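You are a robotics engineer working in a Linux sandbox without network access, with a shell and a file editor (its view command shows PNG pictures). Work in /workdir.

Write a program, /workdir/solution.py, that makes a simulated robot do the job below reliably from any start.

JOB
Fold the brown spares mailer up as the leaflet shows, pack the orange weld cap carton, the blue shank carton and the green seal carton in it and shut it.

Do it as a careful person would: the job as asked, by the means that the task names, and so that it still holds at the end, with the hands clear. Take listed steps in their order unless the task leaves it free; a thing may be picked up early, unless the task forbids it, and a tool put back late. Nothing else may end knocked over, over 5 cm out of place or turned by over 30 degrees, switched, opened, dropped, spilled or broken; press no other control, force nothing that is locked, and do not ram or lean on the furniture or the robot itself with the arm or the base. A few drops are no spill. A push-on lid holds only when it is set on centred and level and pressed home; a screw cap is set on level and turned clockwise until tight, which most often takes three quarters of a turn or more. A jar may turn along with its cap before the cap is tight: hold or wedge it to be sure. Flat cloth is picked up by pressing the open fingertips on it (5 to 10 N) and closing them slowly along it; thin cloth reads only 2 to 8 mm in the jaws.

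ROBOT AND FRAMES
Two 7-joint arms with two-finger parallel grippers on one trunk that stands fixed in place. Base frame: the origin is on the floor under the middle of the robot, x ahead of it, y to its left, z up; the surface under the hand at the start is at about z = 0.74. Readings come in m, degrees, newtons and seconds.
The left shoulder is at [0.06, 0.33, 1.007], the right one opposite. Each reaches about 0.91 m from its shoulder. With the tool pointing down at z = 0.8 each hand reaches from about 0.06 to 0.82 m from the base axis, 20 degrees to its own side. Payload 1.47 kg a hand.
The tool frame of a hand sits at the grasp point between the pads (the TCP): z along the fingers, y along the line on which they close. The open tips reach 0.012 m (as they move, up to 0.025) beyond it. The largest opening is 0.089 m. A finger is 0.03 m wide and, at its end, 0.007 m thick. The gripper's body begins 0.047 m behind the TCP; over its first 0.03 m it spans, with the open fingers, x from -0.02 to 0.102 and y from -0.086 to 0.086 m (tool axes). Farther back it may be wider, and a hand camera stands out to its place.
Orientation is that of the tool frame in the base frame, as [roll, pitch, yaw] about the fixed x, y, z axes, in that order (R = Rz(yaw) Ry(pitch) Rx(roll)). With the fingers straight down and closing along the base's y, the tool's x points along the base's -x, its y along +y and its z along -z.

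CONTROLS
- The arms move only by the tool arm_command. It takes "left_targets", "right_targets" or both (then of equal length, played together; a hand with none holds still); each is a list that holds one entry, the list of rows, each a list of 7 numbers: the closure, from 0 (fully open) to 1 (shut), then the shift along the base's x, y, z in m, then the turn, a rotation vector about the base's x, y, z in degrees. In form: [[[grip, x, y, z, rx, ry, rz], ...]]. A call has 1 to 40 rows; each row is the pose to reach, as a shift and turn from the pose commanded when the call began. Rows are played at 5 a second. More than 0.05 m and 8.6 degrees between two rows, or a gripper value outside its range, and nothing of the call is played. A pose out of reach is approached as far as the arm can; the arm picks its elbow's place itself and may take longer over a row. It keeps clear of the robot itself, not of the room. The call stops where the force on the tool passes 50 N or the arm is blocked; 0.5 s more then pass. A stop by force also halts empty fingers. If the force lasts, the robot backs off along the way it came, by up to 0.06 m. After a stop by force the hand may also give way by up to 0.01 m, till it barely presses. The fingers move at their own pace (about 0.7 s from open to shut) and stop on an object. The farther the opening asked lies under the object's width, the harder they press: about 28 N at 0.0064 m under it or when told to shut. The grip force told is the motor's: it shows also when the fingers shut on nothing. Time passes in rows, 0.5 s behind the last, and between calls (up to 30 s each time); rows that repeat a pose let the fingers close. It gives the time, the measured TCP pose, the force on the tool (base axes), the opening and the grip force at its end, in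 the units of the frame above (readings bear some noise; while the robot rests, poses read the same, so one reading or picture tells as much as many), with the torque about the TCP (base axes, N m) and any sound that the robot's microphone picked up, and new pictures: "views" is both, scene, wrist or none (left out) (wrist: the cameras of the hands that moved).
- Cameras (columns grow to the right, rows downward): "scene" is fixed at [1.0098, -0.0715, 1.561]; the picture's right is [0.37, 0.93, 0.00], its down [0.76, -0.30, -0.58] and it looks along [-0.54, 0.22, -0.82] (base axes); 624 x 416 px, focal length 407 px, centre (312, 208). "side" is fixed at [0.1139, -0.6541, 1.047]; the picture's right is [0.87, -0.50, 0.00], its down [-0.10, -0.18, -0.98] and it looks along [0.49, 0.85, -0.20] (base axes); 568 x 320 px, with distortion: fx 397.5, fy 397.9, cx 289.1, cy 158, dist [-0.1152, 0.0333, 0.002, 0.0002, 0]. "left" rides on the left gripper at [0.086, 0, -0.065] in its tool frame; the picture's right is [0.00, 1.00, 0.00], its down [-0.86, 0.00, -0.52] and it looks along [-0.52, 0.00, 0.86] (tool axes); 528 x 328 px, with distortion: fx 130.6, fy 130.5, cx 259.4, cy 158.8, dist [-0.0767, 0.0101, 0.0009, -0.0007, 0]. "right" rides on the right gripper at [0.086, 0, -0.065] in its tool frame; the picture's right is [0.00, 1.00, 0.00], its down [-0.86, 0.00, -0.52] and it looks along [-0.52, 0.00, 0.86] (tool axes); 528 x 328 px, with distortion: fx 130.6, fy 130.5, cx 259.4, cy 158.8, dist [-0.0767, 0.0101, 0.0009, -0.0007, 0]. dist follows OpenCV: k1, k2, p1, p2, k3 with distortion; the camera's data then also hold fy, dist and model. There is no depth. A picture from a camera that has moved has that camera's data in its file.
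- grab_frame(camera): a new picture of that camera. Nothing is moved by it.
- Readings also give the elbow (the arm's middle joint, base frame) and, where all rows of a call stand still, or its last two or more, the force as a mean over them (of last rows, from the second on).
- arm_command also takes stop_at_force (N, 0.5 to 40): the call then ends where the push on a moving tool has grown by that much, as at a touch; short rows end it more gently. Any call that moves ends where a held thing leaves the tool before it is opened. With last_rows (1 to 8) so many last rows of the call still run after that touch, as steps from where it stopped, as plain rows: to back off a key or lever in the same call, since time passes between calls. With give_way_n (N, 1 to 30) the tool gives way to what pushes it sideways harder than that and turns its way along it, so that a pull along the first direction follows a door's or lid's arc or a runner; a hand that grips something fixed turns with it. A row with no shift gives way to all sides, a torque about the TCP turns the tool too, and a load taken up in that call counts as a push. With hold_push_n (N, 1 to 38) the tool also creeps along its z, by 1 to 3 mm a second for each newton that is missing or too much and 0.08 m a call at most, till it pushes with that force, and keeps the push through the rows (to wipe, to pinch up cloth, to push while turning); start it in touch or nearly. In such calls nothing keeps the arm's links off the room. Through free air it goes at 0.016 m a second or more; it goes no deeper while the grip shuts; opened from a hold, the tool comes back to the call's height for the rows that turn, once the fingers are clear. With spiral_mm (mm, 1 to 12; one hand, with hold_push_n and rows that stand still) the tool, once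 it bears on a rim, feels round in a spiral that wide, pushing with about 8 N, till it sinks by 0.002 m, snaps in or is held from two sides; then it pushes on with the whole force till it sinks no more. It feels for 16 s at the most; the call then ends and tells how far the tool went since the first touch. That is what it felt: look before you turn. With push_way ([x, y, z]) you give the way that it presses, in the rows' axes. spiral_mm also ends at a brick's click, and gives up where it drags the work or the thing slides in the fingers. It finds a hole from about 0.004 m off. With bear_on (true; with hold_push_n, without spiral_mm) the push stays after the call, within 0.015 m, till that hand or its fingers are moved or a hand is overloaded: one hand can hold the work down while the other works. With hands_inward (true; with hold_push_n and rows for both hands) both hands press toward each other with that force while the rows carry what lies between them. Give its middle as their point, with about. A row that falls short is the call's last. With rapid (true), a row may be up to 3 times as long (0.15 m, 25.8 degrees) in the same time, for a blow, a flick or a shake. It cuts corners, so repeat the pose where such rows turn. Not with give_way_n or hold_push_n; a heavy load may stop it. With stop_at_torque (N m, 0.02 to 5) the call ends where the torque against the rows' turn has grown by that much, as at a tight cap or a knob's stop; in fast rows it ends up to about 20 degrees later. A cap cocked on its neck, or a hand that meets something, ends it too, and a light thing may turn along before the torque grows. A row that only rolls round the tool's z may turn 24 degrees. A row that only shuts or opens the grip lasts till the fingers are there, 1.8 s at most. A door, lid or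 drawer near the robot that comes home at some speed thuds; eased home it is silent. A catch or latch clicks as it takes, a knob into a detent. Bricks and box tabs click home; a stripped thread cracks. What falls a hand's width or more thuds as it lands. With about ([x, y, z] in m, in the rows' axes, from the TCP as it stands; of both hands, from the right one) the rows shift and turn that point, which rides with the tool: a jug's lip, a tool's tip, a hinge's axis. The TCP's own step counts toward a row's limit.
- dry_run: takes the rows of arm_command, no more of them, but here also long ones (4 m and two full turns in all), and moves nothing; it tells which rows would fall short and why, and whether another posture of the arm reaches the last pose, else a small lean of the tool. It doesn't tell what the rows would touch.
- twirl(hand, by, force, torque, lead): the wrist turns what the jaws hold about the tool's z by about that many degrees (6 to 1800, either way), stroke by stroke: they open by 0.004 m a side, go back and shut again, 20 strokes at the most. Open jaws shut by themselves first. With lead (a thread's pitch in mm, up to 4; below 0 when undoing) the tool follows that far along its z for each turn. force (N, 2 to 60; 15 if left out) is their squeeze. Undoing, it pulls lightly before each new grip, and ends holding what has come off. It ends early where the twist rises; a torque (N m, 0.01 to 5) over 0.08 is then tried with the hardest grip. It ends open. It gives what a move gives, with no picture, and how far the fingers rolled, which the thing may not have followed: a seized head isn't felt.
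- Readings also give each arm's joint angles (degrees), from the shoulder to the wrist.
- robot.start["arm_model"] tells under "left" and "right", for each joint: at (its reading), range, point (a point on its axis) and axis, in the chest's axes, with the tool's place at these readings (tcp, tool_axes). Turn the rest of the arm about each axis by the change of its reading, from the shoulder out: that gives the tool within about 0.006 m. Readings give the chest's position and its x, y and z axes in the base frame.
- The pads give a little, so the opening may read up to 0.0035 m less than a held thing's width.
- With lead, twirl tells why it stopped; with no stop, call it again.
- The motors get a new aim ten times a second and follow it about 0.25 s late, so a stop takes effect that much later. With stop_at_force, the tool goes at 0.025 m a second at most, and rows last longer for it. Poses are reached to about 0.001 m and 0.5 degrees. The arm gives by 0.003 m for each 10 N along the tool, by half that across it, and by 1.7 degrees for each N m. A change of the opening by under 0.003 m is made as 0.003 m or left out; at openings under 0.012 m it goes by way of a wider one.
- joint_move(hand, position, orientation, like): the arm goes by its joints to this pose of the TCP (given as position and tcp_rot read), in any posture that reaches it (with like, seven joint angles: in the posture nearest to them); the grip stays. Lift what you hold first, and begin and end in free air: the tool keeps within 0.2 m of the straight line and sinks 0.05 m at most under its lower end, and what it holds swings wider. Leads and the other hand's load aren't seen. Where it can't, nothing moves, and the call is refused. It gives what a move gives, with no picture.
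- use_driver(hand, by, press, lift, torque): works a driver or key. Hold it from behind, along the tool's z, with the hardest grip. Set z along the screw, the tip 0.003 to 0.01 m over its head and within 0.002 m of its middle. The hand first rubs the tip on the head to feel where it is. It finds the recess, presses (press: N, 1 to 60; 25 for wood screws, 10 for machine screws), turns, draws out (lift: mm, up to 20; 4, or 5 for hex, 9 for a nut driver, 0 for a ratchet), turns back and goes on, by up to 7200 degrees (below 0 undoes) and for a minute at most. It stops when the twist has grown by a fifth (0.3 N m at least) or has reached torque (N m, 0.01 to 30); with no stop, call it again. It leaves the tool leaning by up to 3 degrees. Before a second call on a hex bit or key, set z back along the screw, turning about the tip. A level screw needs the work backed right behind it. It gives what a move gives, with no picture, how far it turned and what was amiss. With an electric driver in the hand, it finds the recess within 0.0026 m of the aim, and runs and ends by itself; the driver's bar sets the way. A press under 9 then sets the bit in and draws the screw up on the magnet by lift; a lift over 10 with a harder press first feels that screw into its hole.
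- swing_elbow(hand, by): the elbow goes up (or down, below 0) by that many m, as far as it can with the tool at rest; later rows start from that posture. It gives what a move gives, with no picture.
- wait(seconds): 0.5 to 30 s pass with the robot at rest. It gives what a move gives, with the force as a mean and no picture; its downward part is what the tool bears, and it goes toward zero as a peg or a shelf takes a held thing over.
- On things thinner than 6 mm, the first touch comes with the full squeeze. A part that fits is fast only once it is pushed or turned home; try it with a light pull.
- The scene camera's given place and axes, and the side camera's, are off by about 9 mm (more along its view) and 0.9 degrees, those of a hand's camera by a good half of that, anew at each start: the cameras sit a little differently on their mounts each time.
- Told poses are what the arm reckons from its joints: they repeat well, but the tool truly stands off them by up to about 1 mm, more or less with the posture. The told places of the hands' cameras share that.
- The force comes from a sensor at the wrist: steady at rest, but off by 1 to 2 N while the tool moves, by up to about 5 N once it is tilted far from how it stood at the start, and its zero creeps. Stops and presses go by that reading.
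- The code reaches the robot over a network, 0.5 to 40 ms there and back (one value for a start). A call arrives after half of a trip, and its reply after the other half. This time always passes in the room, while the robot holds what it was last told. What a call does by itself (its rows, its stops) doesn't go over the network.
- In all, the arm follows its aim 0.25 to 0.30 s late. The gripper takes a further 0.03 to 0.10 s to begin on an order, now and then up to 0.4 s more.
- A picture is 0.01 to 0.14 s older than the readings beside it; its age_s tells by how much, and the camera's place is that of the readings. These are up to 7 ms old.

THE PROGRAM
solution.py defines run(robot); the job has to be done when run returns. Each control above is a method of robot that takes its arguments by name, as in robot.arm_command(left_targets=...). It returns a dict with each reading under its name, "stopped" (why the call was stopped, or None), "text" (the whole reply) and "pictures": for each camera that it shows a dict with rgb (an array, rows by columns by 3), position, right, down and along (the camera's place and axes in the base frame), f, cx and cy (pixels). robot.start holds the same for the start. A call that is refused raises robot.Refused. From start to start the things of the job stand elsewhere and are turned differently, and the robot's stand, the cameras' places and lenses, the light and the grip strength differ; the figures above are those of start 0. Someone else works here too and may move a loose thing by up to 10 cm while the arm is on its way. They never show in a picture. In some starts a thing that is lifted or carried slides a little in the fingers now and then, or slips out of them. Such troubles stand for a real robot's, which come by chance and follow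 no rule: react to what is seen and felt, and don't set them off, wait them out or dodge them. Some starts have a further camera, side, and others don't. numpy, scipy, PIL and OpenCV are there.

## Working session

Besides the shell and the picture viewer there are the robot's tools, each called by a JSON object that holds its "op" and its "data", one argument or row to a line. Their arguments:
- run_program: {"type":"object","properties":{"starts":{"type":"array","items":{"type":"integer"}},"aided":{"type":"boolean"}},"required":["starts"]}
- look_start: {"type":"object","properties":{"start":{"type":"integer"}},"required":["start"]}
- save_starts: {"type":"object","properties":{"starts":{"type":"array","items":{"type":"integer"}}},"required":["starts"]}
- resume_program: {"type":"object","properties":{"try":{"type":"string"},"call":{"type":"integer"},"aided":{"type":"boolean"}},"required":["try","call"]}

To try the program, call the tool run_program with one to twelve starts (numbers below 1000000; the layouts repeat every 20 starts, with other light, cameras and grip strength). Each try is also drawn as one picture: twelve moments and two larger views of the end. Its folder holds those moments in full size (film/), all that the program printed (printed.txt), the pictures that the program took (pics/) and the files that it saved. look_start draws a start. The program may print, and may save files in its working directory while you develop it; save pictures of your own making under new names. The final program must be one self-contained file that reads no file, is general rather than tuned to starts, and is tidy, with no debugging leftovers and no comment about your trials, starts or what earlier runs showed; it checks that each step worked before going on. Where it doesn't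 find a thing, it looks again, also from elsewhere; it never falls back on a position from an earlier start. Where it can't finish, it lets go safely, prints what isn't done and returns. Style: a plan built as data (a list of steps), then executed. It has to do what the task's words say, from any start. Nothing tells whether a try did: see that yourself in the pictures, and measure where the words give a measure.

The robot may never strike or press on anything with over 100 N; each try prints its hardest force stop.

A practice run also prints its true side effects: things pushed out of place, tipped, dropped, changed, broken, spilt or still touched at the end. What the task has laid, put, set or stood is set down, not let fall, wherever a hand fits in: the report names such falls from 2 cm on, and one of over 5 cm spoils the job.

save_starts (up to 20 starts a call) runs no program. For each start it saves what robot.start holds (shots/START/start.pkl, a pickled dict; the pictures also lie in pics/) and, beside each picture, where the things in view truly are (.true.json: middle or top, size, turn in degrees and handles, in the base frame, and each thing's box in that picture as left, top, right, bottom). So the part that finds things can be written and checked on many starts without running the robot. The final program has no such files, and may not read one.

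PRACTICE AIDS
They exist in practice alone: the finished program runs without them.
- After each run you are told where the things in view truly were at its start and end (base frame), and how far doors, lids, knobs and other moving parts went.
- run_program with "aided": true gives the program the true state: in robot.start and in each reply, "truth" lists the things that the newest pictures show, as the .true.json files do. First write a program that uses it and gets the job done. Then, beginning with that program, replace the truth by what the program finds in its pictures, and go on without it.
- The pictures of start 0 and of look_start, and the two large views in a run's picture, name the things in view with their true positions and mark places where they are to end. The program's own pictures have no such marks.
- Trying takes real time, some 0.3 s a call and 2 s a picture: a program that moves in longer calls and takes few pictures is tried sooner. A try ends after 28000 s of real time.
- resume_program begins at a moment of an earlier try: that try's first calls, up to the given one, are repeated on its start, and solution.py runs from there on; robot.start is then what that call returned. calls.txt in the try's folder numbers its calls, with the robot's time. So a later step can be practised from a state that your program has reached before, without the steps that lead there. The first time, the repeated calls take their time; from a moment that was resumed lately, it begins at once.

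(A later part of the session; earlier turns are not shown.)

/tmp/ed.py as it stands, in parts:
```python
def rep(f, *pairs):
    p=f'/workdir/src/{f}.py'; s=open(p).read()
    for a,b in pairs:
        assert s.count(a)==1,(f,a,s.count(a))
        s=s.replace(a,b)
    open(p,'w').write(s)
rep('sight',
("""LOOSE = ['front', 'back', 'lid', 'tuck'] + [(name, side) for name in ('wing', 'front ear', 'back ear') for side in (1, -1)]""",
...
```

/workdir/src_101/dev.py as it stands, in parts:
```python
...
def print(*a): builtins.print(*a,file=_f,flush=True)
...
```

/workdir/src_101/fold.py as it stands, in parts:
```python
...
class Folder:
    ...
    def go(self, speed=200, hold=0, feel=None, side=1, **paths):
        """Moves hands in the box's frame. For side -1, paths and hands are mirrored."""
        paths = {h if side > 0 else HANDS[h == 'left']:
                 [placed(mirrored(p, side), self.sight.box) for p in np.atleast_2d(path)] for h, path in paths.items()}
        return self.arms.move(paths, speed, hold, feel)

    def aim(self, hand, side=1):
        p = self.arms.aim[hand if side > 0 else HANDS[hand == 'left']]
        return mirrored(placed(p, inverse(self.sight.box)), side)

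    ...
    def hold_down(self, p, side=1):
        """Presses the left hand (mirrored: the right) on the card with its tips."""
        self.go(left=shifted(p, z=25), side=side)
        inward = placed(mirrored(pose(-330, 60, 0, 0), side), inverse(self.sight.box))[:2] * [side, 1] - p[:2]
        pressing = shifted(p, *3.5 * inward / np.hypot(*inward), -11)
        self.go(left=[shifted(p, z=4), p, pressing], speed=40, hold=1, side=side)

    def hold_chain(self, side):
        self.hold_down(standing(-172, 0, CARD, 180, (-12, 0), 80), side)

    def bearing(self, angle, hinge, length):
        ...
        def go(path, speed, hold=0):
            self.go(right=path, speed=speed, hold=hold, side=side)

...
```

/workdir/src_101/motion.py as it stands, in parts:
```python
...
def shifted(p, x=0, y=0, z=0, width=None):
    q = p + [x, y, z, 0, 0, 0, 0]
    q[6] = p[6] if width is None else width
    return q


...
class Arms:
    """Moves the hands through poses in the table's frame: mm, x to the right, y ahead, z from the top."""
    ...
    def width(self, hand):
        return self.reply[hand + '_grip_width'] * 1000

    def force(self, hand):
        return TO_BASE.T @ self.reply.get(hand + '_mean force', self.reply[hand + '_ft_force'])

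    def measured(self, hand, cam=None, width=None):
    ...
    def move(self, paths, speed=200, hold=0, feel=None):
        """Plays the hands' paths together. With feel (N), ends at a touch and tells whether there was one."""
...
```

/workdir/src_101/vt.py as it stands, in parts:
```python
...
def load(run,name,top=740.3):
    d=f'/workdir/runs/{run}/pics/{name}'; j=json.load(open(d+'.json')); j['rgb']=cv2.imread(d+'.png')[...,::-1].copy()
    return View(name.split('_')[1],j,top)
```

{"op": "run_program", "data": {
  "starts": [50,32,34,40,41,42]
}}

```text
start 50: the program ran to its end; ended at 871 s after 391 calls; force stops 0; side effects: none; picture: runs/101_start50/film.png
truly, at the start (base frame, m): brown spares mailer middle [0.536, 0.072, 0.741], turned 70.0 degrees; orange weld cap carton middle [0.563, 0.33, 0.753], turned -34.0 degrees; brown spares mailer inside top [0.533, 0.074, 0.743], turned 70.0 degrees; blue shank carton middle [0.567, -0.293, 0.753], turned 85.0 degrees; green seal carton middle [0.642, 0.358, 0.75], turned -104.0 degrees; brown spares mailer right inner wall middle [0.598, 0.237, 0.741], turned to 0.0 degrees (shut 90.0, open 0.0); brown spares mailer right wall top middle [0.588, 0.211, 0.741], turned to 0.0 degrees (shut 90.0, open 0.0); brown spares mailer right back ear middle [0.503, 0.206, 0.741], turned to 0.0 degrees (shut 90.0, open 0.0); brown spares mailer right outer wall middle [0.578, 0.184, 0.741], turned to -0.0 degrees (shut 90.0, open 0.0); brown spares mailer right lid wing middle [0.423, 0.222, 0.741], turned to 0.0 degrees (shut 90.0, open 0.0); brown spares mailer left inner wall middle [0.475, -0.093, 0.741], turned to 0.0 degrees (shut 90.0, open 0.0); brown spares mailer left wall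 top middle [0.485, -0.066, 0.741], turned to 0.0 degrees (shut 90.0, open 0.0); brown spares mailer left outer wall middle [0.495, -0.039, 0.741], turned to -0.0 degrees (shut 90.0, open 0.0); brown spares mailer left back ear middle [0.423, -0.006, 0.741], turned to 0.0 degrees (shut 90.0, open 0.0); brown spares mailer right front ear middle [0.649, 0.151, 0.741], turned to -0.0 degrees (shut 90.0, open 0.0); brown spares mailer left front ear middle [0.57, -0.061, 0.741], turned to -0.0 degrees (shut 90.0, open 0.0)
truly, at the end (base frame, m): brown spares mailer middle [0.44, 0.025, 0.741], turned -90.0 degrees; orange weld cap carton middle [0.471, 0.06, 0.756], turned 89.0 degrees; brown spares mailer inside top [0.444, 0.025, 0.743], turned -90.0 degrees; blue shank carton middle [0.424, 0.01, 0.756], turned 90.0 degrees; green seal carton middle [0.462, -0.011, 0.753], turned -91.0 degrees; brown spares mailer left wall top middle [0.44, 0.116, 0.793], turned to 87.6 degrees (shut 90.0, open 0.0); brown spares mailer right wall top middle [0.439, -0.065, 0.792], turned to 92.9 degrees (shut 90.0, open 0.0); brown spares mailer left outer wall middle [0.44, 0.119, 0.767], turned to 89.4 degrees (shut 90.0, open 0.0); brown spares mailer right outer wall middle [0.439, -0.068, 0.767], turned to 89.5 degrees (shut 90.0, open 0.0); brown spares mailer left lid wing middle [0.439, 0.108, 0.772], turned to 88.7 degrees (shut 90.0, open 0.0); brown spares mailer left inner wall middle [0.44, 0.112, 0.768], turned to 91.5 degrees (shut 90.0, open 0.0); brown spares mailer left front ear middle [0.409, 0.116, 0.766], turned to 89.4 degrees (shut 90.0, open 0.0); brown spares mailer left back ear middle [0.47, 0.115, 0.765], turned to 89.5 degrees (shut 90.0, open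 0.0); brown spares mailer right lid wing middle [0.439, -0.057, 0.772], turned to 88.7 degrees (shut 90.0, open 0.0); brown spares mailer right inner wall middle [0.439, -0.061, 0.767], turned to 86.3 degrees (shut 90.0, open 0.0); brown spares mailer right front ear middle [0.409, -0.065, 0.766], turned to 89.4 degrees (shut 90.0, open 0.0)
truly, parts that move: brown spares mailer right inner wall turns from 90 (shut) to 0 (open) degrees: 0 at the start, 0 to 108.7 on the way, 86.3 at the end; brown spares mailer right wall top turns from 90 (shut) to 0 (open) degrees: 0 at the start, -0.1 to 99.1 on the way, 92.9 at the end; brown spares mailer right back ear turns from 90 (shut) to 0 (open) degrees: 0 at the start, -25.3 to 140 on the way, 89.5 at the end; brown spares mailer right outer wall turns from 90 (shut) to 0 (open) degrees: -0 at the start, -0 to 90.6 on the way, 89.5 at the end; brown spares mailer right lid wing turns from 90 (shut) to 0 (open) degrees: 0 at the start, 0 to 148.4 on the way, 88.7 at the end; brown spares mailer left inner wall turns from 90 (shut) to 0 (open) degrees: 0 at the start, 0 to 110.8 on the way, 91.5 at the end; brown spares mailer left wall top turns from 90 (shut) to 0 (open) degrees: 0 at the start, -0.2 to 89.3 on the way, 87.6 at the end; brown spares mailer left outer wall turns from 90 (shut) to 0 (open) degrees: -0 at the start, -0 to 90.6 on the way, 89.4 at the end
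The mailer is folded, packed and shut.

start 32: the program ran to its end; ended at 829 s after 372 calls; force stops 2, the hardest at 62 N; side effects: none; picture: runs/101_start32/film.png
truly, at the start (base frame, m): brown spares mailer middle [0.4, 0.005, 0.741], turned -97.0 degrees; orange weld cap carton middle [0.305, 0.416, 0.753], turned -145.0 degrees; brown spares mailer inside top [0.403, 0.004, 0.743], turned -97.0 degrees; blue shank carton middle [0.327, -0.283, 0.753], turned -29.0 degrees; green seal carton middle [0.343, 0.257, 0.75], turned 49.0 degrees; brown spares mailer right back ear middle [0.462, -0.118, 0.741], turned to 0.0 degrees (shut 90.0, open 0.0); brown spares mailer right outer wall middle [0.384, -0.113, 0.741], turned to -0.0 degrees (shut 90.0, open 0.0); brown spares mailer right wall top middle [0.381, -0.142, 0.741], turned to 0.0 degrees (shut 90.0, open 0.0); brown spares mailer right inner wall middle [0.377, -0.17, 0.741], turned to 0.0 degrees (shut 90.0, open 0.0); brown spares mailer left inner wall middle [0.422, 0.179, 0.741], turned to 0.0 degrees (shut 90.0, open 0.0); brown spares mailer right lid wing middle [0.544, -0.115, 0.741], turned to 0.0 degrees (shut 90.0, open 0.0); brown spares mailer left wall top middle [0.419, 0.151, 0.741], turned to 0.0 degrees (shut 90.0, open 0.0); brown spares mailer back wall middle [0.479, -0.006, 0.741], turned to -0.0 degrees (shut 90.0, open 0.0); brown spares mailer right front ear middle [0.307, -0.098, 0.741], turned to -0.0 degrees (shut 90.0, open 0.0); brown spares mailer left outer wall middle [0.415, 0.123, 0.741], turned to -0.0 degrees (shut 90.0, open 0.0); brown spares mailer lid middle [0.556, -0.016, 0.741], turned to -0.0 degrees (shut 90.0, open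 0.0)
truly, at the end (base frame, m): brown spares mailer middle [0.4, 0.026, 0.741], turned -92.0 degrees; orange weld cap carton middle [0.424, 0.061, 0.756], turned 87.0 degrees; brown spares mailer inside top [0.404, 0.025, 0.743], turned -92.0 degrees; blue shank carton middle [0.383, 0.011, 0.756], turned -93.0 degrees; green seal carton middle [0.423, -0.01, 0.753], turned 87.0 degrees; brown spares mailer left wall top middle [0.403, 0.116, 0.792], turned to 91.5 degrees (shut 90.0, open 0.0); brown spares mailer right wall top middle [0.397, -0.065, 0.792], turned to 92.6 degrees (shut 90.0, open 0.0); brown spares mailer left outer wall middle [0.403, 0.119, 0.767], turned to 89.4 degrees (shut 90.0, open 0.0); brown spares mailer right outer wall middle [0.397, -0.068, 0.767], turned to 89.5 degrees (shut 90.0, open 0.0); brown spares mailer left lid wing middle [0.403, 0.108, 0.772], turned to 88.7 degrees (shut 90.0, open 0.0); brown spares mailer left inner wall middle [0.403, 0.112, 0.767], turned to 87.7 degrees (shut 90.0, open 0.0); brown spares mailer right lid wing middle [0.397, -0.057, 0.772], turned to 88.7 degrees (shut 90.0, open 0.0); brown spares mailer right inner wall middle [0.397, -0.061, 0.767], turned to 86.6 degrees (shut 90.0, open 0.0); brown spares mailer left front ear middle [0.372, 0.117, 0.766], turned to 89.4 degrees (shut 90.0, open 0.0); brown spares mailer right back ear middle [0.427, -0.066, 0.765], turned to 89.5 degrees (shut 90.0, open 0.0); brown spares mailer left back ear middle [0.433, 0.115, 0.765], turned to 89.5 degrees (shut 90.0, open 0.0)
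truly, parts that move: brown spares mailer right back ear turns from 90 (shut) to 0 (open) degrees: 0 at the start, -27.7 to 141.9 on the way, 89.5 at the end; brown spares mailer right outer wall turns from 90 (shut) to 0 (open) degrees: -0 at the start, -0 to 90.6 on the way, 89.5 at the end; brown spares mailer right wall top turns from 90 (shut) to 0 (open) degrees: 0 at the start, -0.1 to 99.1 on the way, 92.6 at the end; brown spares mailer right inner wall turns from 90 (shut) to 0 (open) degrees: 0 at the start, 0 to 109.3 on the way, 86.6 at the end; brown spares mailer left inner wall turns from 90 (shut) to 0 (open) degrees: 0 at the start, 0 to 108.4 on the way, 87.7 at the end; brown spares mailer right lid wing turns from 90 (shut) to 0 (open) degrees: 0 at the start, 0 to 146.7 on the way, 88.7 at the end; brown spares mailer left wall top turns from 90 (shut) to 0 (open) degrees: 0 at the start, -0.3 to 98.8 on the way, 91.5 at the end; brown spares mailer back wall turns from 90 (shut) to 0 (open) degrees: -0 at the start, -0 to 148 on the way, 91.4 at the end
Trouble: stopped in row 7 (left hand): the force on the tool passed its limit at 51 N (the readings are from after the stop); the commanded pose is now the measured one
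Trouble: stopped in row 7 (left hand): the force on the tool passed its limit at 62 N (the readings are from after the stop); the commanded pose is now the measured one
The mailer is folded, packed and shut.

start 34: the program ran to its end; ended at 827 s after 379 calls; force stops 0; side effects: none; picture: runs/101_start34/film.png
truly, at the start (base frame, m): brown spares mailer middle [0.415, 0.028, 0.741], turned -138.0 degrees; orange weld cap carton middle [0.605, 0.36, 0.753], turned 153.0 degrees; brown spares mailer inside top [0.417, 0.025, 0.743], turned -138.0 degrees; blue shank carton middle [0.565, -0.31, 0.753], turned -33.0 degrees; green seal carton middle [0.4, 0.257, 0.75], turned -21.0 degrees; brown spares mailer lid middle [0.52, -0.089, 0.741], turned to -0.0 degrees (shut 90.0, open 0.0); brown spares mailer back wall middle [0.468, -0.031, 0.741], turned to -0.0 degrees (shut 90.0, open 0.0); brown spares mailer right lid wing middle [0.447, -0.157, 0.741], turned to 0.0 degrees (shut 90.0, open 0.0); brown spares mailer tuck flap middle [0.57, -0.144, 0.741], turned to -0.0 degrees (shut 90.0, open 0.0); brown spares mailer right back ear middle [0.383, -0.106, 0.741], turned to 0.0 degrees (shut 90.0, open 0.0); brown spares mailer left lid wing middle [0.596, -0.022, 0.741], turned to 0.0 degrees (shut 90.0, open 0.0); brown spares mailer left back ear middle [0.551, 0.046, 0.741], turned to 0.0 degrees (shut 90.0, open 0.0); brown spares mailer right outer wall middle [0.326, -0.052, 0.741], turned to -0.0 degrees (shut 90.0, open 0.0); brown spares mailer right wall top middle [0.305, -0.072, 0.741], turned to 0.0 degrees (shut 90.0, open 0.0); brown spares mailer left front ear middle [0.446, 0.162, 0.741], turned to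 -0.0 degrees (shut 90.0, open 0.0); brown spares mailer right inner wall middle [0.284, -0.091, 0.741], turned to 0.0 degrees (shut 90.0, open 0.0)
truly, at the end (base frame, m): brown spares mailer middle [0.405, 0.024, 0.741], turned -90.0 degrees; orange weld cap carton middle [0.432, 0.06, 0.756], turned 88.0 degrees; brown spares mailer inside top [0.409, 0.024, 0.743], turned -90.0 degrees; blue shank carton middle [0.391, 0.009, 0.756], turned -91.0 degrees; green seal carton middle [0.43, -0.011, 0.753], turned 90.0 degrees; brown spares mailer right wall top middle [0.404, -0.066, 0.792], turned to 92.6 degrees (shut 90.0, open 0.0); brown spares mailer left wall top middle [0.405, 0.115, 0.792], turned to 91.4 degrees (shut 90.0, open 0.0); brown spares mailer right outer wall middle [0.404, -0.069, 0.767], turned to 89.4 degrees (shut 90.0, open 0.0); brown spares mailer left outer wall middle [0.405, 0.118, 0.767], turned to 89.4 degrees (shut 90.0, open 0.0); brown spares mailer right lid wing middle [0.404, -0.058, 0.772], turned to 88.7 degrees (shut 90.0, open 0.0); brown spares mailer left lid wing middle [0.405, 0.107, 0.772], turned to 88.7 degrees (shut 90.0, open 0.0); brown spares mailer right inner wall middle [0.404, -0.062, 0.767], turned to 86.6 degrees (shut 90.0, open 0.0); brown spares mailer left inner wall middle [0.405, 0.111, 0.767], turned to 87.8 degrees (shut 90.0, open 0.0); brown spares mailer right back ear middle [0.434, -0.066, 0.765], turned to 89.5 degrees (shut 90.0, open 0.0); brown spares mailer left front ear middle [0.374, 0.115, 0.766], turned to 89.4 degrees (shut 90.0, open 0.0); brown spares mailer right front ear middle [0.373, -0.065, 0.766], turned to 89.4 degrees (shut 90.0, open 0.0)
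truly, parts that move: brown spares mailer lid turns from 90 (shut) to 0 (open) degrees: -0 at the start, -2.6 to 91.1 on the way, 91 at the end; brown spares mailer back wall turns from 90 (shut) to 0 (open) degrees: -0 at the start, -0 to 146.9 on the way, 91.4 at the end; brown spares mailer right lid wing turns from 90 (shut) to 0 (open) degrees: 0 at the start, 0 to 150.1 on the way, 88.7 at the end; brown spares mailer tuck flap turns from 90 (shut) to 0 (open) degrees: -0 at the start, -0 to 134.6 on the way, 88.5 at the end; brown spares mailer right back ear turns from 90 (shut) to 0 (open) degrees: 0 at the start, -24.7 to 143.4 on the way, 89.5 at the end; brown spares mailer left lid wing turns from 90 (shut) to 0 (open) degrees: 0 at the start, -0.1 to 148.6 on the way, 88.7 at the end; brown spares mailer left back ear turns from 90 (shut) to 0 (open) degrees: 0 at the start, -24.7 to 141.9 on the way, 89.5 at the end; brown spares mailer right outer wall turns from 90 (shut) to 0 (open) degrees: -0 at the start, -0.2 to 90.6 on the way, 89.4 at the end
The mailer is folded, packed and shut.

start 40: the program ran to its end; ended at 856 s after 397 calls; force stops 0; side effects: none; picture: runs/101_start40/film.png
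truly, at the start (base frame, m): brown spares mailer middle [0.462, 0.14, 0.741], turned -65.0 degrees; orange weld cap carton middle [0.619, 0.367, 0.753], turned -116.0 degrees; brown spares mailer inside top [0.466, 0.142, 0.743], turned -65.0 degrees; blue shank carton middle [0.59, -0.204, 0.753], turned 149.0 degrees; green seal carton middle [0.472, 0.367, 0.75], turned -35.0 degrees; brown spares mailer right front ear middle [0.439, 0.004, 0.741], turned to -0.0 degrees (shut 90.0, open 0.0); brown spares mailer right inner wall middle [0.536, -0.02, 0.741], turned to 0.0 degrees (shut 90.0, open 0.0); brown spares mailer right wall top middle [0.524, 0.006, 0.741], turned to 0.0 degrees (shut 90.0, open 0.0); brown spares mailer right outer wall middle [0.512, 0.032, 0.741], turned to -0.0 degrees (shut 90.0, open 0.0); brown spares mailer left inner wall middle [0.389, 0.3, 0.741], turned to 0.0 degrees (shut 90.0, open 0.0); brown spares mailer left back ear middle [0.486, 0.276, 0.741], turned to 0.0 degrees (shut 90.0, open 0.0); brown spares mailer left lid wing middle [0.565, 0.297, 0.741], turned to 0.0 degrees (shut 90.0, open 0.0); brown spares mailer left wall top middle [0.401, 0.274, 0.741], turned to 0.0 degrees (shut 90.0, open 0.0); blue hose coupler middle [0.46, 0.66, 0.748], turned 0.0 degrees; brown spares mailer left outer wall middle [0.413, 0.248, 0.741], turned to -0.0 degrees (shut 90.0, open 0.0); red hose coupler middle [0.53, 0.66, 0.748], turned 0.0 degrees
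truly, at the end (base frame, m): brown spares mailer middle [0.442, 0.02, 0.741], turned -91.0 degrees; orange weld cap carton middle [0.468, 0.054, 0.756], turned -92.0 degrees; brown spares mailer inside top [0.446, 0.019, 0.743], turned -91.0 degrees; blue shank carton middle [0.428, 0.003, 0.756], turned 89.0 degrees; green seal carton middle [0.466, -0.017, 0.753], turned -91.0 degrees; brown spares mailer left wall top middle [0.444, 0.11, 0.793], turned to 89.1 degrees (shut 90.0, open 0.0); brown spares mailer right wall top middle [0.44, -0.071, 0.792], turned to 92.6 degrees (shut 90.0, open 0.0); brown spares mailer left outer wall middle [0.444, 0.113, 0.767], turned to 89.4 degrees (shut 90.0, open 0.0); brown spares mailer right outer wall middle [0.44, -0.074, 0.767], turned to 89.5 degrees (shut 90.0, open 0.0); brown spares mailer left lid wing middle [0.444, 0.102, 0.772], turned to 88.7 degrees (shut 90.0, open 0.0); brown spares mailer left inner wall middle [0.444, 0.106, 0.768], turned to 90.1 degrees (shut 90.0, open 0.0); brown spares mailer left front ear middle [0.413, 0.11, 0.766], turned to 89.4 degrees (shut 90.0, open 0.0); brown spares mailer right lid wing middle [0.44, -0.063, 0.772], turned to 88.7 degrees (shut 90.0, open 0.0); brown spares mailer left back ear middle [0.474, 0.109, 0.765], turned to 89.5 degrees (shut 90.0, open 0.0); brown spares mailer right inner wall middle [0.44, -0.067, 0.767], turned to 86.6 degrees (shut 90.0, open 0.0); brown spares mailer right back ear middle [0.47, -0.071, 0.765], turned to 89.5 degrees (shut 90.0, open 0.0)
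truly, parts that move: brown spares mailer right front ear turns from 90 (shut) to 0 (open) degrees: -0 at the start, -48.2 to 146.4 on the way, 89.5 at the end; brown spares mailer right inner wall turns from 90 (shut) to 0 (open) degrees: 0 at the start, 0 to 109.3 on the way, 86.6 at the end; brown spares mailer right wall top turns from 90 (shut) to 0 (open) degrees: 0 at the start, -0.1 to 99.1 on the way, 92.6 at the end; brown spares mailer right outer wall turns from 90 (shut) to 0 (open) degrees: -0 at the start, -0 to 90.6 on the way, 89.5 at the end; brown spares mailer left inner wall turns from 90 (shut) to 0 (open) degrees: 0 at the start, 0 to 110.1 on the way, 90.1 at the end; brown spares mailer left back ear turns from 90 (shut) to 0 (open) degrees: 0 at the start, -22.4 to 141.7 on the way, 89.5 at the end; brown spares mailer left lid wing turns from 90 (shut) to 0 (open) degrees: 0 at the start, -0.3 to 149.8 on the way, 88.7 at the end; brown spares mailer left wall top turns from 90 (shut) to 0 (open) degrees: 0 at the start, -0.2 to 91.7 on the way, 89.1 at the end
Trouble: the orange carton slipped out of the hand
The mailer is folded, packed and shut.

start 41: the program ran to its end; ended at 878 s after 379 calls; force stops 0; side effects: none; picture: runs/101_start41/film.png
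truly, at the start (base frame, m): brown spares mailer middle [0.683, 0.064, 0.741], turned 57.0 degrees; orange weld cap carton middle [0.723, 0.292, 0.753], turned -73.0 degrees; brown spares mailer inside top [0.679, 0.066, 0.743], turned 57.0 degrees; blue shank carton middle [0.488, -0.12, 0.753], turned 30.0 degrees; green seal carton middle [0.585, 0.33, 0.75], turned 127.0 degrees; brown spares mailer right lid wing middle [0.603, 0.234, 0.741], turned to 0.0 degrees (shut 90.0, open 0.0); brown spares mailer tuck flap middle [0.488, 0.189, 0.741], turned to -0.0 degrees (shut 90.0, open 0.0); brown spares mailer lid middle [0.55, 0.149, 0.741], turned to -0.0 degrees (shut 90.0, open 0.0); brown spares mailer right back ear middle [0.678, 0.202, 0.741], turned to 0.0 degrees (shut 90.0, open 0.0); brown spares mailer left inner wall middle [0.588, -0.085, 0.741], turned to 0.0 degrees (shut 90.0, open 0.0); brown spares mailer left wall top middle [0.603, -0.061, 0.741], turned to 0.0 degrees (shut 90.0, open 0.0); brown spares mailer back wall middle [0.616, 0.107, 0.741], turned to -0.0 degrees (shut 90.0, open 0.0); brown spares mailer left back ear middle [0.556, 0.01, 0.741], turned to 0.0 degrees (shut 90.0, open 0.0); brown spares mailer left lid wing middle [0.495, 0.065, 0.741], turned to 0.0 degrees (shut 90.0, open 0.0); brown spares mailer left outer wall middle [0.619, -0.036, 0.741], turned to -0.0 degrees (shut 90.0, open 0.0); brown spares mailer right wall top middle [0.762, 0.189, 0.741], turned to 0.0 degrees (shut 90.0, open 0.0)
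truly, at the end (base frame, m): brown spares mailer middle [0.493, 0.025, 0.741], turned -90.0 degrees; orange weld cap carton middle [0.519, 0.061, 0.756], turned 89.0 degrees; brown spares mailer inside top [0.497, 0.025, 0.743], turned -90.0 degrees; blue shank carton middle [0.478, 0.009, 0.756], turned -90.0 degrees; green seal carton middle [0.518, -0.011, 0.753], turned 90.0 degrees; brown spares mailer left wall top middle [0.493, 0.115, 0.793], turned to 87.6 degrees (shut 90.0, open 0.0); brown spares mailer right wall top middle [0.493, -0.066, 0.792], turned to 92.6 degrees (shut 90.0, open 0.0); brown spares mailer left outer wall middle [0.493, 0.118, 0.767], turned to 89.4 degrees (shut 90.0, open 0.0); brown spares mailer right outer wall middle [0.493, -0.069, 0.767], turned to 89.5 degrees (shut 90.0, open 0.0); brown spares mailer left lid wing middle [0.493, 0.107, 0.772], turned to 88.8 degrees (shut 90.0, open 0.0); brown spares mailer left inner wall middle [0.493, 0.111, 0.768], turned to 91.6 degrees (shut 90.0, open 0.0); brown spares mailer right lid wing middle [0.493, -0.058, 0.772], turned to 88.7 degrees (shut 90.0, open 0.0); brown spares mailer right inner wall middle [0.493, -0.062, 0.767], turned to 86.6 degrees (shut 90.0, open 0.0); brown spares mailer left front ear middle [0.462, 0.115, 0.766], turned to 89.4 degrees (shut 90.0, open 0.0); brown spares mailer left back ear middle [0.523, 0.115, 0.765], turned to 89.5 degrees (shut 90.0, open 0.0); brown spares mailer right front ear middle [0.462, -0.065, 0.766], turned to 89.4 degrees (shut 90.0, open 0.0)
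truly, parts that move: brown spares mailer right lid wing turns from 90 (shut) to 0 (open) degrees: 0 at the start, 0 to 147.5 on the way, 88.7 at the end; brown spares mailer tuck flap turns from 90 (shut) to 0 (open) degrees: -0 at the start, -0 to 131.8 on the way, 88.5 at the end; brown spares mailer lid turns from 90 (shut) to 0 (open) degrees: -0 at the start, -2.6 to 91.1 on the way, 91 at the end; brown spares mailer right back ear turns from 90 (shut) to 0 (open) degrees: 0 at the start, -24.1 to 140.6 on the way, 89.5 at the end; brown spares mailer left inner wall turns from 90 (shut) to 0 (open) degrees: 0 at the start, 0 to 110.1 on the way, 91.6 at the end; brown spares mailer left wall top turns from 90 (shut) to 0 (open) degrees: 0 at the start, -0.1 to 89.2 on the way, 87.6 at the end; brown spares mailer back wall turns from 90 (shut) to 0 (open) degrees: -0 at the start, -0 to 146.7 on the way, 91.4 at the end; brown spares mailer left back ear turns from 90 (shut) to 0 (open) degrees: 0 at the start, -24.1 to 142.4 on the way, 89.5 at the end
The mailer is folded, packed and shut.

start 42: the program ran to its end; ended at 815 s after 359 calls; force stops 0; side effects: none; picture: runs/101_start42/film.png
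truly, at the start (base frame, m): brown spares mailer middle [0.447, -0.069, 0.741], turned 12.0 degrees; orange weld cap carton middle [0.437, 0.29, 0.753], turned 15.0 degrees; brown spares mailer inside top [0.446, -0.065, 0.743], turned 12.0 degrees; blue shank carton middle [0.358, -0.292, 0.753], turned -35.0 degrees; green seal carton middle [0.378, 0.389, 0.75], turned -87.0 degrees; brown spares mailer front wall middle [0.463, -0.146, 0.741], turned to 0.0 degrees (shut 90.0, open 0.0); brown spares mailer left front ear middle [0.352, -0.168, 0.741], turned to -0.0 degrees (shut 90.0, open 0.0); brown spares mailer left outer wall middle [0.33, -0.093, 0.741], turned to -0.0 degrees (shut 90.0, open 0.0); brown spares mailer right front ear middle [0.574, -0.122, 0.741], turned to -0.0 degrees (shut 90.0, open 0.0); brown spares mailer left wall top middle [0.302, -0.099, 0.741], turned to 0.0 degrees (shut 90.0, open 0.0); brown spares mailer tuck flap middle [0.4, 0.158, 0.741], turned to -0.0 degrees (shut 90.0, open 0.0); brown spares mailer back wall middle [0.431, 0.009, 0.741], turned to -0.0 degrees (shut 90.0, open 0.0); brown spares mailer left inner wall middle [0.274, -0.105, 0.741], turned to 0.0 degrees (shut 90.0, open 0.0); brown spares mailer right outer wall middle [0.563, -0.044, 0.741], turned to -0.0 degrees (shut 90.0, open 0.0); brown spares mailer left back ear middle [0.32, -0.015, 0.741], turned to 0.0 degrees (shut 90.0, open 0.0); brown spares mailer right wall top middle [0.592, -0.038, 0.741], turned to 0.0 degrees (shut 90.0, open 0.0)
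truly, at the end (base frame, m): brown spares mailer middle [0.403, 0.025, 0.741], turned -91.0 degrees; orange weld cap carton middle [0.436, 0.061, 0.756], turned 88.0 degrees; brown spares mailer inside top [0.407, 0.025, 0.743], turned -91.0 degrees; blue shank carton middle [0.386, 0.01, 0.756], turned -92.0 degrees; green seal carton middle [0.427, -0.01, 0.753], turned 88.0 degrees; brown spares mailer right wall top middle [0.401, -0.065, 0.792], turned to 92.6 degrees (shut 90.0, open 0.0); brown spares mailer left wall top middle [0.405, 0.115, 0.793], turned to 88.6 degrees (shut 90.0, open 0.0); brown spares mailer right outer wall middle [0.4, -0.069, 0.767], turned to 89.5 degrees (shut 90.0, open 0.0); brown spares mailer left outer wall middle [0.405, 0.118, 0.767], turned to 89.4 degrees (shut 90.0, open 0.0); brown spares mailer right lid wing middle [0.401, -0.058, 0.772], turned to 88.7 degrees (shut 90.0, open 0.0); brown spares mailer left lid wing middle [0.405, 0.107, 0.772], turned to 88.7 degrees (shut 90.0, open 0.0); brown spares mailer right inner wall middle [0.401, -0.062, 0.767], turned to 86.6 degrees (shut 90.0, open 0.0); brown spares mailer left inner wall middle [0.405, 0.111, 0.768], turned to 90.6 degrees (shut 90.0, open 0.0); brown spares mailer right back ear middle [0.43, -0.066, 0.765], turned to 89.5 degrees (shut 90.0, open 0.0); brown spares mailer left front ear middle [0.374, 0.116, 0.766], turned to 89.4 degrees (shut 90.0, open 0.0); brown spares mailer right front ear middle [0.37, -0.065, 0.766], turned to 89.5 degrees (shut 90.0, open 0.0)
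truly, parts that move: brown spares mailer front wall turns from 90 (shut) to 0 (open) degrees: 0 at the start, 0 to 151.8 on the way, 89 at the end; brown spares mailer left front ear turns from 90 (shut) to 0 (open) degrees: -0 at the start, -48.4 to 145.4 on the way, 89.4 at the end; brown spares mailer left outer wall turns from 90 (shut) to 0 (open) degrees: -0 at the start, -0 to 90.6 on the way, 89.4 at the end; brown spares mailer right front ear turns from 90 (shut) to 0 (open) degrees: -0 at the start, -48.4 to 147.4 on the way, 89.5 at the end; brown spares mailer left wall top turns from 90 (shut) to 0 (open) degrees: 0 at the start, -0.2 to 90.5 on the way, 88.6 at the end; brown spares mailer tuck flap turns from 90 (shut) to 0 (open) degrees: -0 at the start, -0 to 136 on the way, 88.5 at the end; brown spares mailer back wall turns from 90 (shut) to 0 (open) degrees: -0 at the start, -0 to 147.5 on the way, 91.5 at the end; brown spares mailer left inner wall turns from 90 (shut) to 0 (open) degrees: 0 at the start, 0 to 110 on the way, 90.6 at the end
The mailer is folded, packed and shut.
```

```bash
cd /workdir; cp solution.py sol_101.py; cat runs/101_start32/printed.txt | cut -c1-100; awk '{printf "%s:%s%s ", $1,int($2),substr($4,1,1)}' runs/101_start32/calls.txt | cut -c1-1900; grep -v "arm_command$\|grab_frame$\|joint_move$" runs/101_start32/calls.txt | head
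```

```text
Trouble: stopped in row 7 (left hand): the force on the tool passed its limit at 51 N (the readings 
Trouble: stopped in row 7 (left hand): the force on the tool passed its limit at 62 N (the readings 
The mailer is folded, packed and shut.
1:5j 2:11j 3:14a 4:14g 5:14g 6:18a 7:18g 8:18g 9:26a 10:26g 11:30a 12:34a 13:34g 14:34g 15:37a 16:37g 17:37g 18:42a 19:42g 20:42g 21:45a 22:45g 23:46g 24:54a 25:54g 26:54g 27:58a 28:58g 29:58g 30:62a 31:62g 32:63a 33:63g 34:64a 35:66a 36:67a 37:68a 38:70a 39:71a 40:73a 41:75a 42:76a 43:80a 44:80g 45:80g 46:83a 47:83g 48:83g 49:88a 50:88g 51:90a 52:92a 53:93a 54:94a 55:96a 56:97a 57:99a 58:100a 59:102a 60:108a 61:108g 62:108g 63:110a 64:112a 65:113a 66:117a 67:119a 68:121a 69:121g 70:121g 71:123a 72:125a 73:126a 74:128a 75:130a 76:131a 77:131g 78:131g 79:138a 80:140a 81:141a 82:143a 83:145a 84:148a 85:152a 86:154a 87:156a 88:157a 89:162a 90:168a 91:170a 92:170g 93:170g 94:173a 95:173g 96:173g 97:180a 98:183a 99:184a 100:186a 101:188a 102:193a 103:194a 104:196a 105:205a 106:205a 107:209a 108:210a 109:217a 110:218a 111:218g 112:218g 113:222a 114:223a 115:226a 116:227a 117:229a 118:231a 119:231g 120:231g 121:235a 122:236a 123:239a 124:240a 125:242a 126:244a 127:244g 128:244g 129:248a 130:249a 131:251a 132:254a 133:260a 134:267a 135:273a 136:274a 137:276a 138:277a 139:277g 140:277g 141:281a 142:283a 143:285a 144:287a 145:288a 146:291a 147:292a 148:292g 149:292g 150:295a 151:296a 152:299a 153:301a 154:310a 155:312a 156:316a 157:318a 158:327a 159:329a 160:333a 161:334a 162:335a 163:336a 164:336g 165:337g 166:340a 167:342a 168:344a 169:346a 170:355a 171:357a 172:361a 173:363a 174:372a 175:374a 176:378a 177:379a 178:380a 179:383a 180:383g 181:383g 182:392a 183:395a 184:396a 185:398a 186:400a 187:401a 188:404a 189:405a 190:406a 191:412a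 192:414a 193:415a 194:416a 195:420a 196:421a 197:422a 198:425a 199:427a 200:429a 201:431a 202:433a 203:434a 204:436a 205:438a 206:439a 207:441a 208:443a 209:444a 210:446a 211:448a 212:449a 213:450a 214:451a 215:460a 216:461a 217:461g 218:462g 219:472a 220:473a 221:475a 222:477a 223:479a 224:480a 225:482a 226:483a 227:484a 228:490a 229:492a 230:4
```

View /workdir/runs/101_start32/film.png

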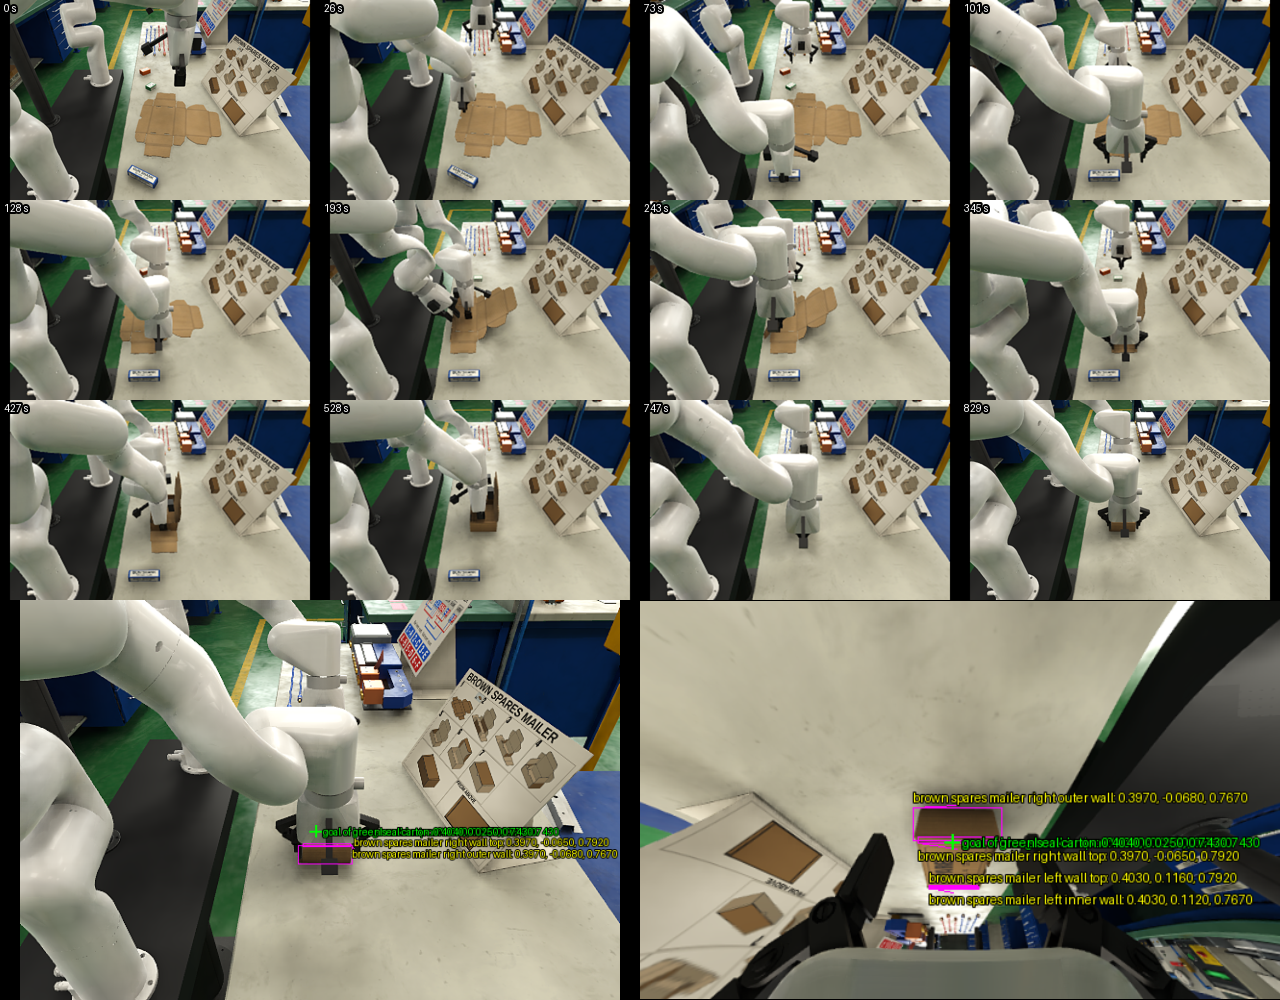

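```bash
cd /workdir && cat > src/probe2.py <<'EOF'
from dev import *
import dev
def main(robot):
    """from the pose above the chain: the hold-down press in small steps, then as the program does it"""
    A=Arms(robot); A.aim={'left':A.measured('left',180,80),'right':A.measured('right',0,0)}; top=A.aim['left'].copy(); p=shifted(top,z=-25)
    dev.print('above',top,robot.start['left_joint angles'])
    inward=np.array([-330,60])-p[:2]; u=inward/np.hypot(*inward)
    def show(l): dev.print(l,A.measured('left',width=80)[:3]-p[:3],A.force('left'),round(A.width('left'),1),A.reply['left_joint angles'])
    for k in (3.5,0,7):
        try:
            A.move({'left':[shifted(p,z=4),p]},speed=40,hold=1)
            for z in (3,6,9,11):
                A.move({'left':[shifted(p,*k*z/11*u,-z)]},speed=20,hold=2); show(f'k{k} z{z}')
        except Trouble as e: dev.print(str(e)[:90])
        A.move({'left':[top]},speed=60,hold=2)
    for speed in (40,40,20,20):
        try:
            A.move({'left':[shifted(p,z=4),p,shifted(p,*3.5*u,-11)]},speed=speed,hold=1); show(f'speed{speed}')
        except Trouble as e: dev.print(speed,str(e)[:90])
        A.move({'left':[top]},speed=60,hold=2)
EOF
printf "import sys; sys.path.insert(0,'/workdir/src')\nimport probe2\ndef run(robot): probe2.main(robot)\n" > solution.py
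```

```text
(no output)
```

{"op": "resume_program", "data": {
  "try": "101_start32",
  "call": 114
}}

```text
start 32: the program ran to its end; ended at 268 s after 29 calls; force stops 4, the hardest at 63 N; side effects: none; picture: runs/102_start32/film.png
truly, at the start (base frame, m): brown spares mailer middle [0.4, 0.005, 0.741], turned -97.0 degrees; orange weld cap carton middle [0.305, 0.416, 0.753], turned -145.0 degrees; brown spares mailer inside top [0.403, 0.004, 0.743], turned -97.0 degrees; blue shank carton middle [0.327, -0.283, 0.753], turned -29.0 degrees; green seal carton middle [0.343, 0.257, 0.75], turned 49.0 degrees; brown spares mailer right back ear middle [0.462, -0.118, 0.741], turned to 0.0 degrees (shut 90.0, open 0.0); brown spares mailer right outer wall middle [0.384, -0.113, 0.741], turned to -0.0 degrees (shut 90.0, open 0.0); brown spares mailer right wall top middle [0.381, -0.142, 0.741], turned to 0.0 degrees (shut 90.0, open 0.0); brown spares mailer right inner wall middle [0.377, -0.17, 0.741], turned to 0.0 degrees (shut 90.0, open 0.0); brown spares mailer left inner wall middle [0.422, 0.179, 0.741], turned to 0.0 degrees (shut 90.0, open 0.0); brown spares mailer right lid wing middle [0.544, -0.115, 0.741], turned to 0.0 degrees (shut 90.0, open 0.0); brown spares mailer left wall top middle [0.419, 0.151, 0.741], turned to 0.0 degrees (shut 90.0, open 0.0); brown spares mailer back wall middle [0.479, -0.006, 0.741], turned to -0.0 degrees (shut 90.0, open 0.0); brown spares mailer right front ear middle [0.307, -0.098, 0.741], turned to -0.0 degrees (shut 90.0, open 0.0); brown spares mailer left outer wall middle [0.415, 0.123, 0.741], turned to -0.0 degrees (shut 90.0, open 0.0); brown spares mailer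 lid middle [0.556, -0.016, 0.741], turned to -0.0 degrees (shut 90.0, open 0.0)
truly, at the end (base frame, m): brown spares mailer middle [0.321, 0.022, 0.742], turned -89.0 degrees; orange weld cap carton middle [0.305, 0.416, 0.753], turned -145.0 degrees; brown spares mailer inside top [0.325, 0.022, 0.743], turned -89.0 degrees; blue shank carton middle [0.333, -0.28, 0.753], turned 0.0 degrees; green seal carton middle [0.382, 0.337, 0.75], turned 0.0 degrees; brown spares mailer left inner wall middle [0.317, 0.198, 0.741], turned to 0.1 degrees (shut 90.0, open 0.0); brown spares mailer left wall top middle [0.318, 0.17, 0.742], turned to -0.1 degrees (shut 90.0, open 0.0); brown spares mailer left outer wall middle [0.318, 0.141, 0.742], turned to 0.0 degrees (shut 90.0, open 0.0); brown spares mailer left front ear middle [0.254, 0.131, 0.766], turned to -27.1 degrees (shut 90.0, open 0.0); brown spares mailer left back ear middle [0.392, 0.137, 0.756], turned to 0.3 degrees (shut 90.0, open 0.0); brown spares mailer right inner wall middle [0.324, -0.154, 0.742], turned to 0.0 degrees (shut 90.0, open 0.0); brown spares mailer left lid wing middle [0.457, 0.125, 0.803], turned to 0.2 degrees (shut 90.0, open 0.0); brown spares mailer right wall top middle [0.324, -0.126, 0.742], turned to 0.0 degrees (shut 90.0, open 0.0); brown spares mailer front wall middle [0.266, 0.021, 0.767], turned to 89.4 degrees (shut 90.0, open 0.0); brown spares mailer right front ear middle [0.258, -0.09, 0.766], turned to -27.1 degrees (shut 90.0, open 0.0); brown spares mailer right outer wall middle [0.323, -0.097, 0.742], turned to 0.1 degrees (shut 90.0, open 0.0)
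truly, parts that move: brown spares mailer right back ear turns from 90 (shut) to 0 (open) degrees: 0 at the start, 0 to 0 on the way, 0 at the end; brown spares mailer right outer wall turns from 90 (shut) to 0 (open) degrees: -0 at the start, -0 to 0.7 on the way, 0.1 at the end; brown spares mailer right wall top turns from 90 (shut) to 0 (open) degrees: 0 at the start, 0 to 0 on the way, 0 at the end; brown spares mailer right inner wall turns from 90 (shut) to 0 (open) degrees: 0 at the start, 0 to 0 on the way, 0 at the end; brown spares mailer left inner wall turns from 90 (shut) to 0 (open) degrees: 0 at the start, 0 to 0.2 on the way, 0.1 at the end; brown spares mailer right lid wing turns from 90 (shut) to 0 (open) degrees: 0 at the start, 0 to 0 on the way, 0 at the end; brown spares mailer left wall top turns from 90 (shut) to 0 (open) degrees: 0 at the start, -0.2 to 0 on the way, -0.1 at the end; brown spares mailer back wall turns from 90 (shut) to 0 (open) degrees: -0 at the start, -0 to 86.4 on the way, 35.8 at the end
```

```bash
cd /workdir && d=$(ls -d runs/* | tail -1); cat $d/log.txt; python3 -c "
import pickle;st=pickle.load(open('shots/11/start.pkl','rb'));print([j['range'] for j in st['arm_model']['left']['joints']] if 'joints' in st['arm_model']['left'] else st['arm_model']['left'].keys())"
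```

```text
above [-194.6  320.1   30.5  180.1  -11.8    0.1   80. ] [54.8, -15.9, -36.4, 168.7, 5.2, 20.5, 104.6]
k3.5 z3 [ 0.6  1.5 -0.2] [ 1.1 -1.8 10. ] 81.5 [68.5, -8.1, -45.9, 167.8, 21.5, 14.1, 92.2]
k3.5 z6 [ 1.   2.1 -2.1] [-0.4 -4.6 25. ] 84.7 [70.0, -6.9, -46.8, 167.0, 23.2, 14.8, 91.0]
k3.5 z9 [ 1.2  2.4 -3.5] [ 0.  -7.1 36.5] 87.1 [71.4, -6.1, -47.8, 166.5, 25.0, 15.0, 89.7]
k3.5 z11 [ 1.7  2.5 -5.3] [ 0.3 -7.4 40.6] 90.6 [73.1, -5.4, -48.8, 166.4, 27.3, 14.8, 88.1]
k0 z3 [ 0.5  1.2 -0.7] [-0.3 -4.7 15.8] 81.9 [70.8, -8.1, -48.5, 167.5, 20.1, 14.6, 93.0]
k0 z6 [ 0.9  2.4 -2.6] [-0.7 -7.6 29.2] 84.7 [72.6, -6.8, -50.0, 166.4, 22.1, 15.8, 91.5]
k0 z9 [ 1.3  2.9 -4.5] [ -0.9 -10.4  42.6] 88.9 [74.9, -5.3, -51.6, 165.4, 24.6, 16.8, 89.8]
stopped in row 2 (left hand): the force on the tool passed its limit at 62 N (the readings
k7 z3 [ 0.7 -2.3 -1.8] [ 0.6 -6.  27.1] 84.3 [76.1, -9.8, -55.2, 168.7, 15.7, 13.2, 95.5]
k7 z6 [ 1.1 -1.8 -3.9] [ 2.1 -9.  40. ] 88.6 [78.8, -8.8, -57.2, 168.2, 18.0, 13.3, 94.0]
stopped in row 3 (left hand): the force on the tool passed its limit at 63 N (the readings
40 stopped in row 7 (left hand): the force on the tool passed its limit at 59 N (the readings
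speed40 [-0.2 -1.3 -5.5] [-1.6 -8.8 43.6] 90.3 [78.1, -7.1, -55.7, 167.1, 20.3, 14.8, 92.7]
20 stopped in row 11 (left hand): the force on the tool passed its limit at 57 N (the reading
speed20 [ 0.2 -1.6 -4.9] [-0.8 -8.1 40.5] 89.6 [76.6, -7.3, -54.0, 167.3, 21.3, 14.6, 92.2]
dict_keys(['at', 'range', 'point', 'axis', 'slides', 'tcp', 'tool_axes'])
```

```bash
cd /workdir; python3 - <<'EOF'
import glob,re,collections
d=collections.defaultdict(list)
for f in sorted(glob.glob('runs/0[6-9]*/log.txt')):
    st=None
    for l in open(f):
        m=re.match(r'==(\d+) (\w+)',l)
        if m: st=m.group(1)+m.group(2)
        m=re.match(r'\[\d+\] (hooked|lifted|tipped|raised|pressed) .*\| l e(\[[^]]*\]) F\[([^]]*)\].* r e\[[^]]*\] F\[([^]]*)\]',l)
        if m and st and int(re.match(r'\d+',st).group())<8: d[st,m.group(1)].append(f"{f[5:8]}:{float(m.group(4 if st[0]=='7' else 3).split()[-1]):.0f}")
for k in sorted(d): print(k,*d[k][-14:])
EOF
grep -n "hold_down\|hold_chain" src/fold.py
```

```text
('2crease_bac', 'hooked') 068:22 068:23 068:23
('2crease_bac', 'lifted') 068:22 068:23 068:24
('3stand_fron', 'hooked') 068:22 068:24 068:22
('3stand_fron', 'raised') 068:21 068:24 068:21
('7fold_ears', 'pressed') 060:24 060:3 060:0 060:0
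70:    def hold_down(self, p, side=1):
77:    def hold_chain(self, side):
78:        self.hold_down(standing(-172, 0, CARD, 180, (-12, 0), 80), side)
98:        self.hold_down(holder)
149:        self.hold_chain(1)
182:        self.hold_chain(side)
```

```bash
cd /workdir && cat > /tmp/ed5.py <<'EOF'
exec(open('/tmp/ed.py').read().split("rep('sight'")[0])
rep('fold',
('''        """Presses the left hand (mirrored: the right) on the card with its tips."""
        self.go(left=shifted(p, z=25), side=side)
''','''        """Presses the left hand (mirrored: the right) on the card with its tips, till it bears firmly."""
        hand = HANDS[side < 0]
'''),
("""        pressing = shifted(p, *3.5 * inward / np.hypot(*inward), -11)
        self.go(left=[shifted(p, z=4), p, pressing], speed=40, hold=1, side=side)
""","""        self.go(left=shifted(p, z=25), side=side)
        self.go(left=shifted(p, z=4), speed=40, hold=2, side=side)
        unloaded = self.arms.force(hand)[2]
        for depth in (4, 7.5, 11):
            self.go(left=shifted(p, *.32 * depth * inward / np.hypot(*inward), -depth), speed=30, hold=2, side=side)
            if self.arms.force(hand)[2] > unloaded + 20:
                break
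"""))
EOF
python3 /tmp/ed5.py && ./B && sed -n 70,84p src/fold.py
```

```text
1353 lines, longest 120
    def hold_down(self, p, side=1):
        """Presses the left hand (mirrored: the right) on the card with its tips, till it bears firmly."""
        hand = HANDS[side < 0]
        inward = placed(mirrored(pose(-330, 60, 0, 0), side), inverse(self.sight.box))[:2] * [side, 1] - p[:2]
        self.go(left=shifted(p, z=25), side=side)
        self.go(left=shifted(p, z=4), speed=40, hold=2, side=side)
        unloaded = self.arms.force(hand)[2]
        for depth in (4, 7.5, 11):
            self.go(left=shifted(p, *.32 * depth * inward / np.hypot(*inward), -depth), speed=30, hold=2, side=side)
            if self.arms.force(hand)[2] > unloaded + 20:
                break

    def hold_chain(self, side):
        self.hold_down(standing(-172, 0, CARD, 180, (-12, 0), 80), side)
```

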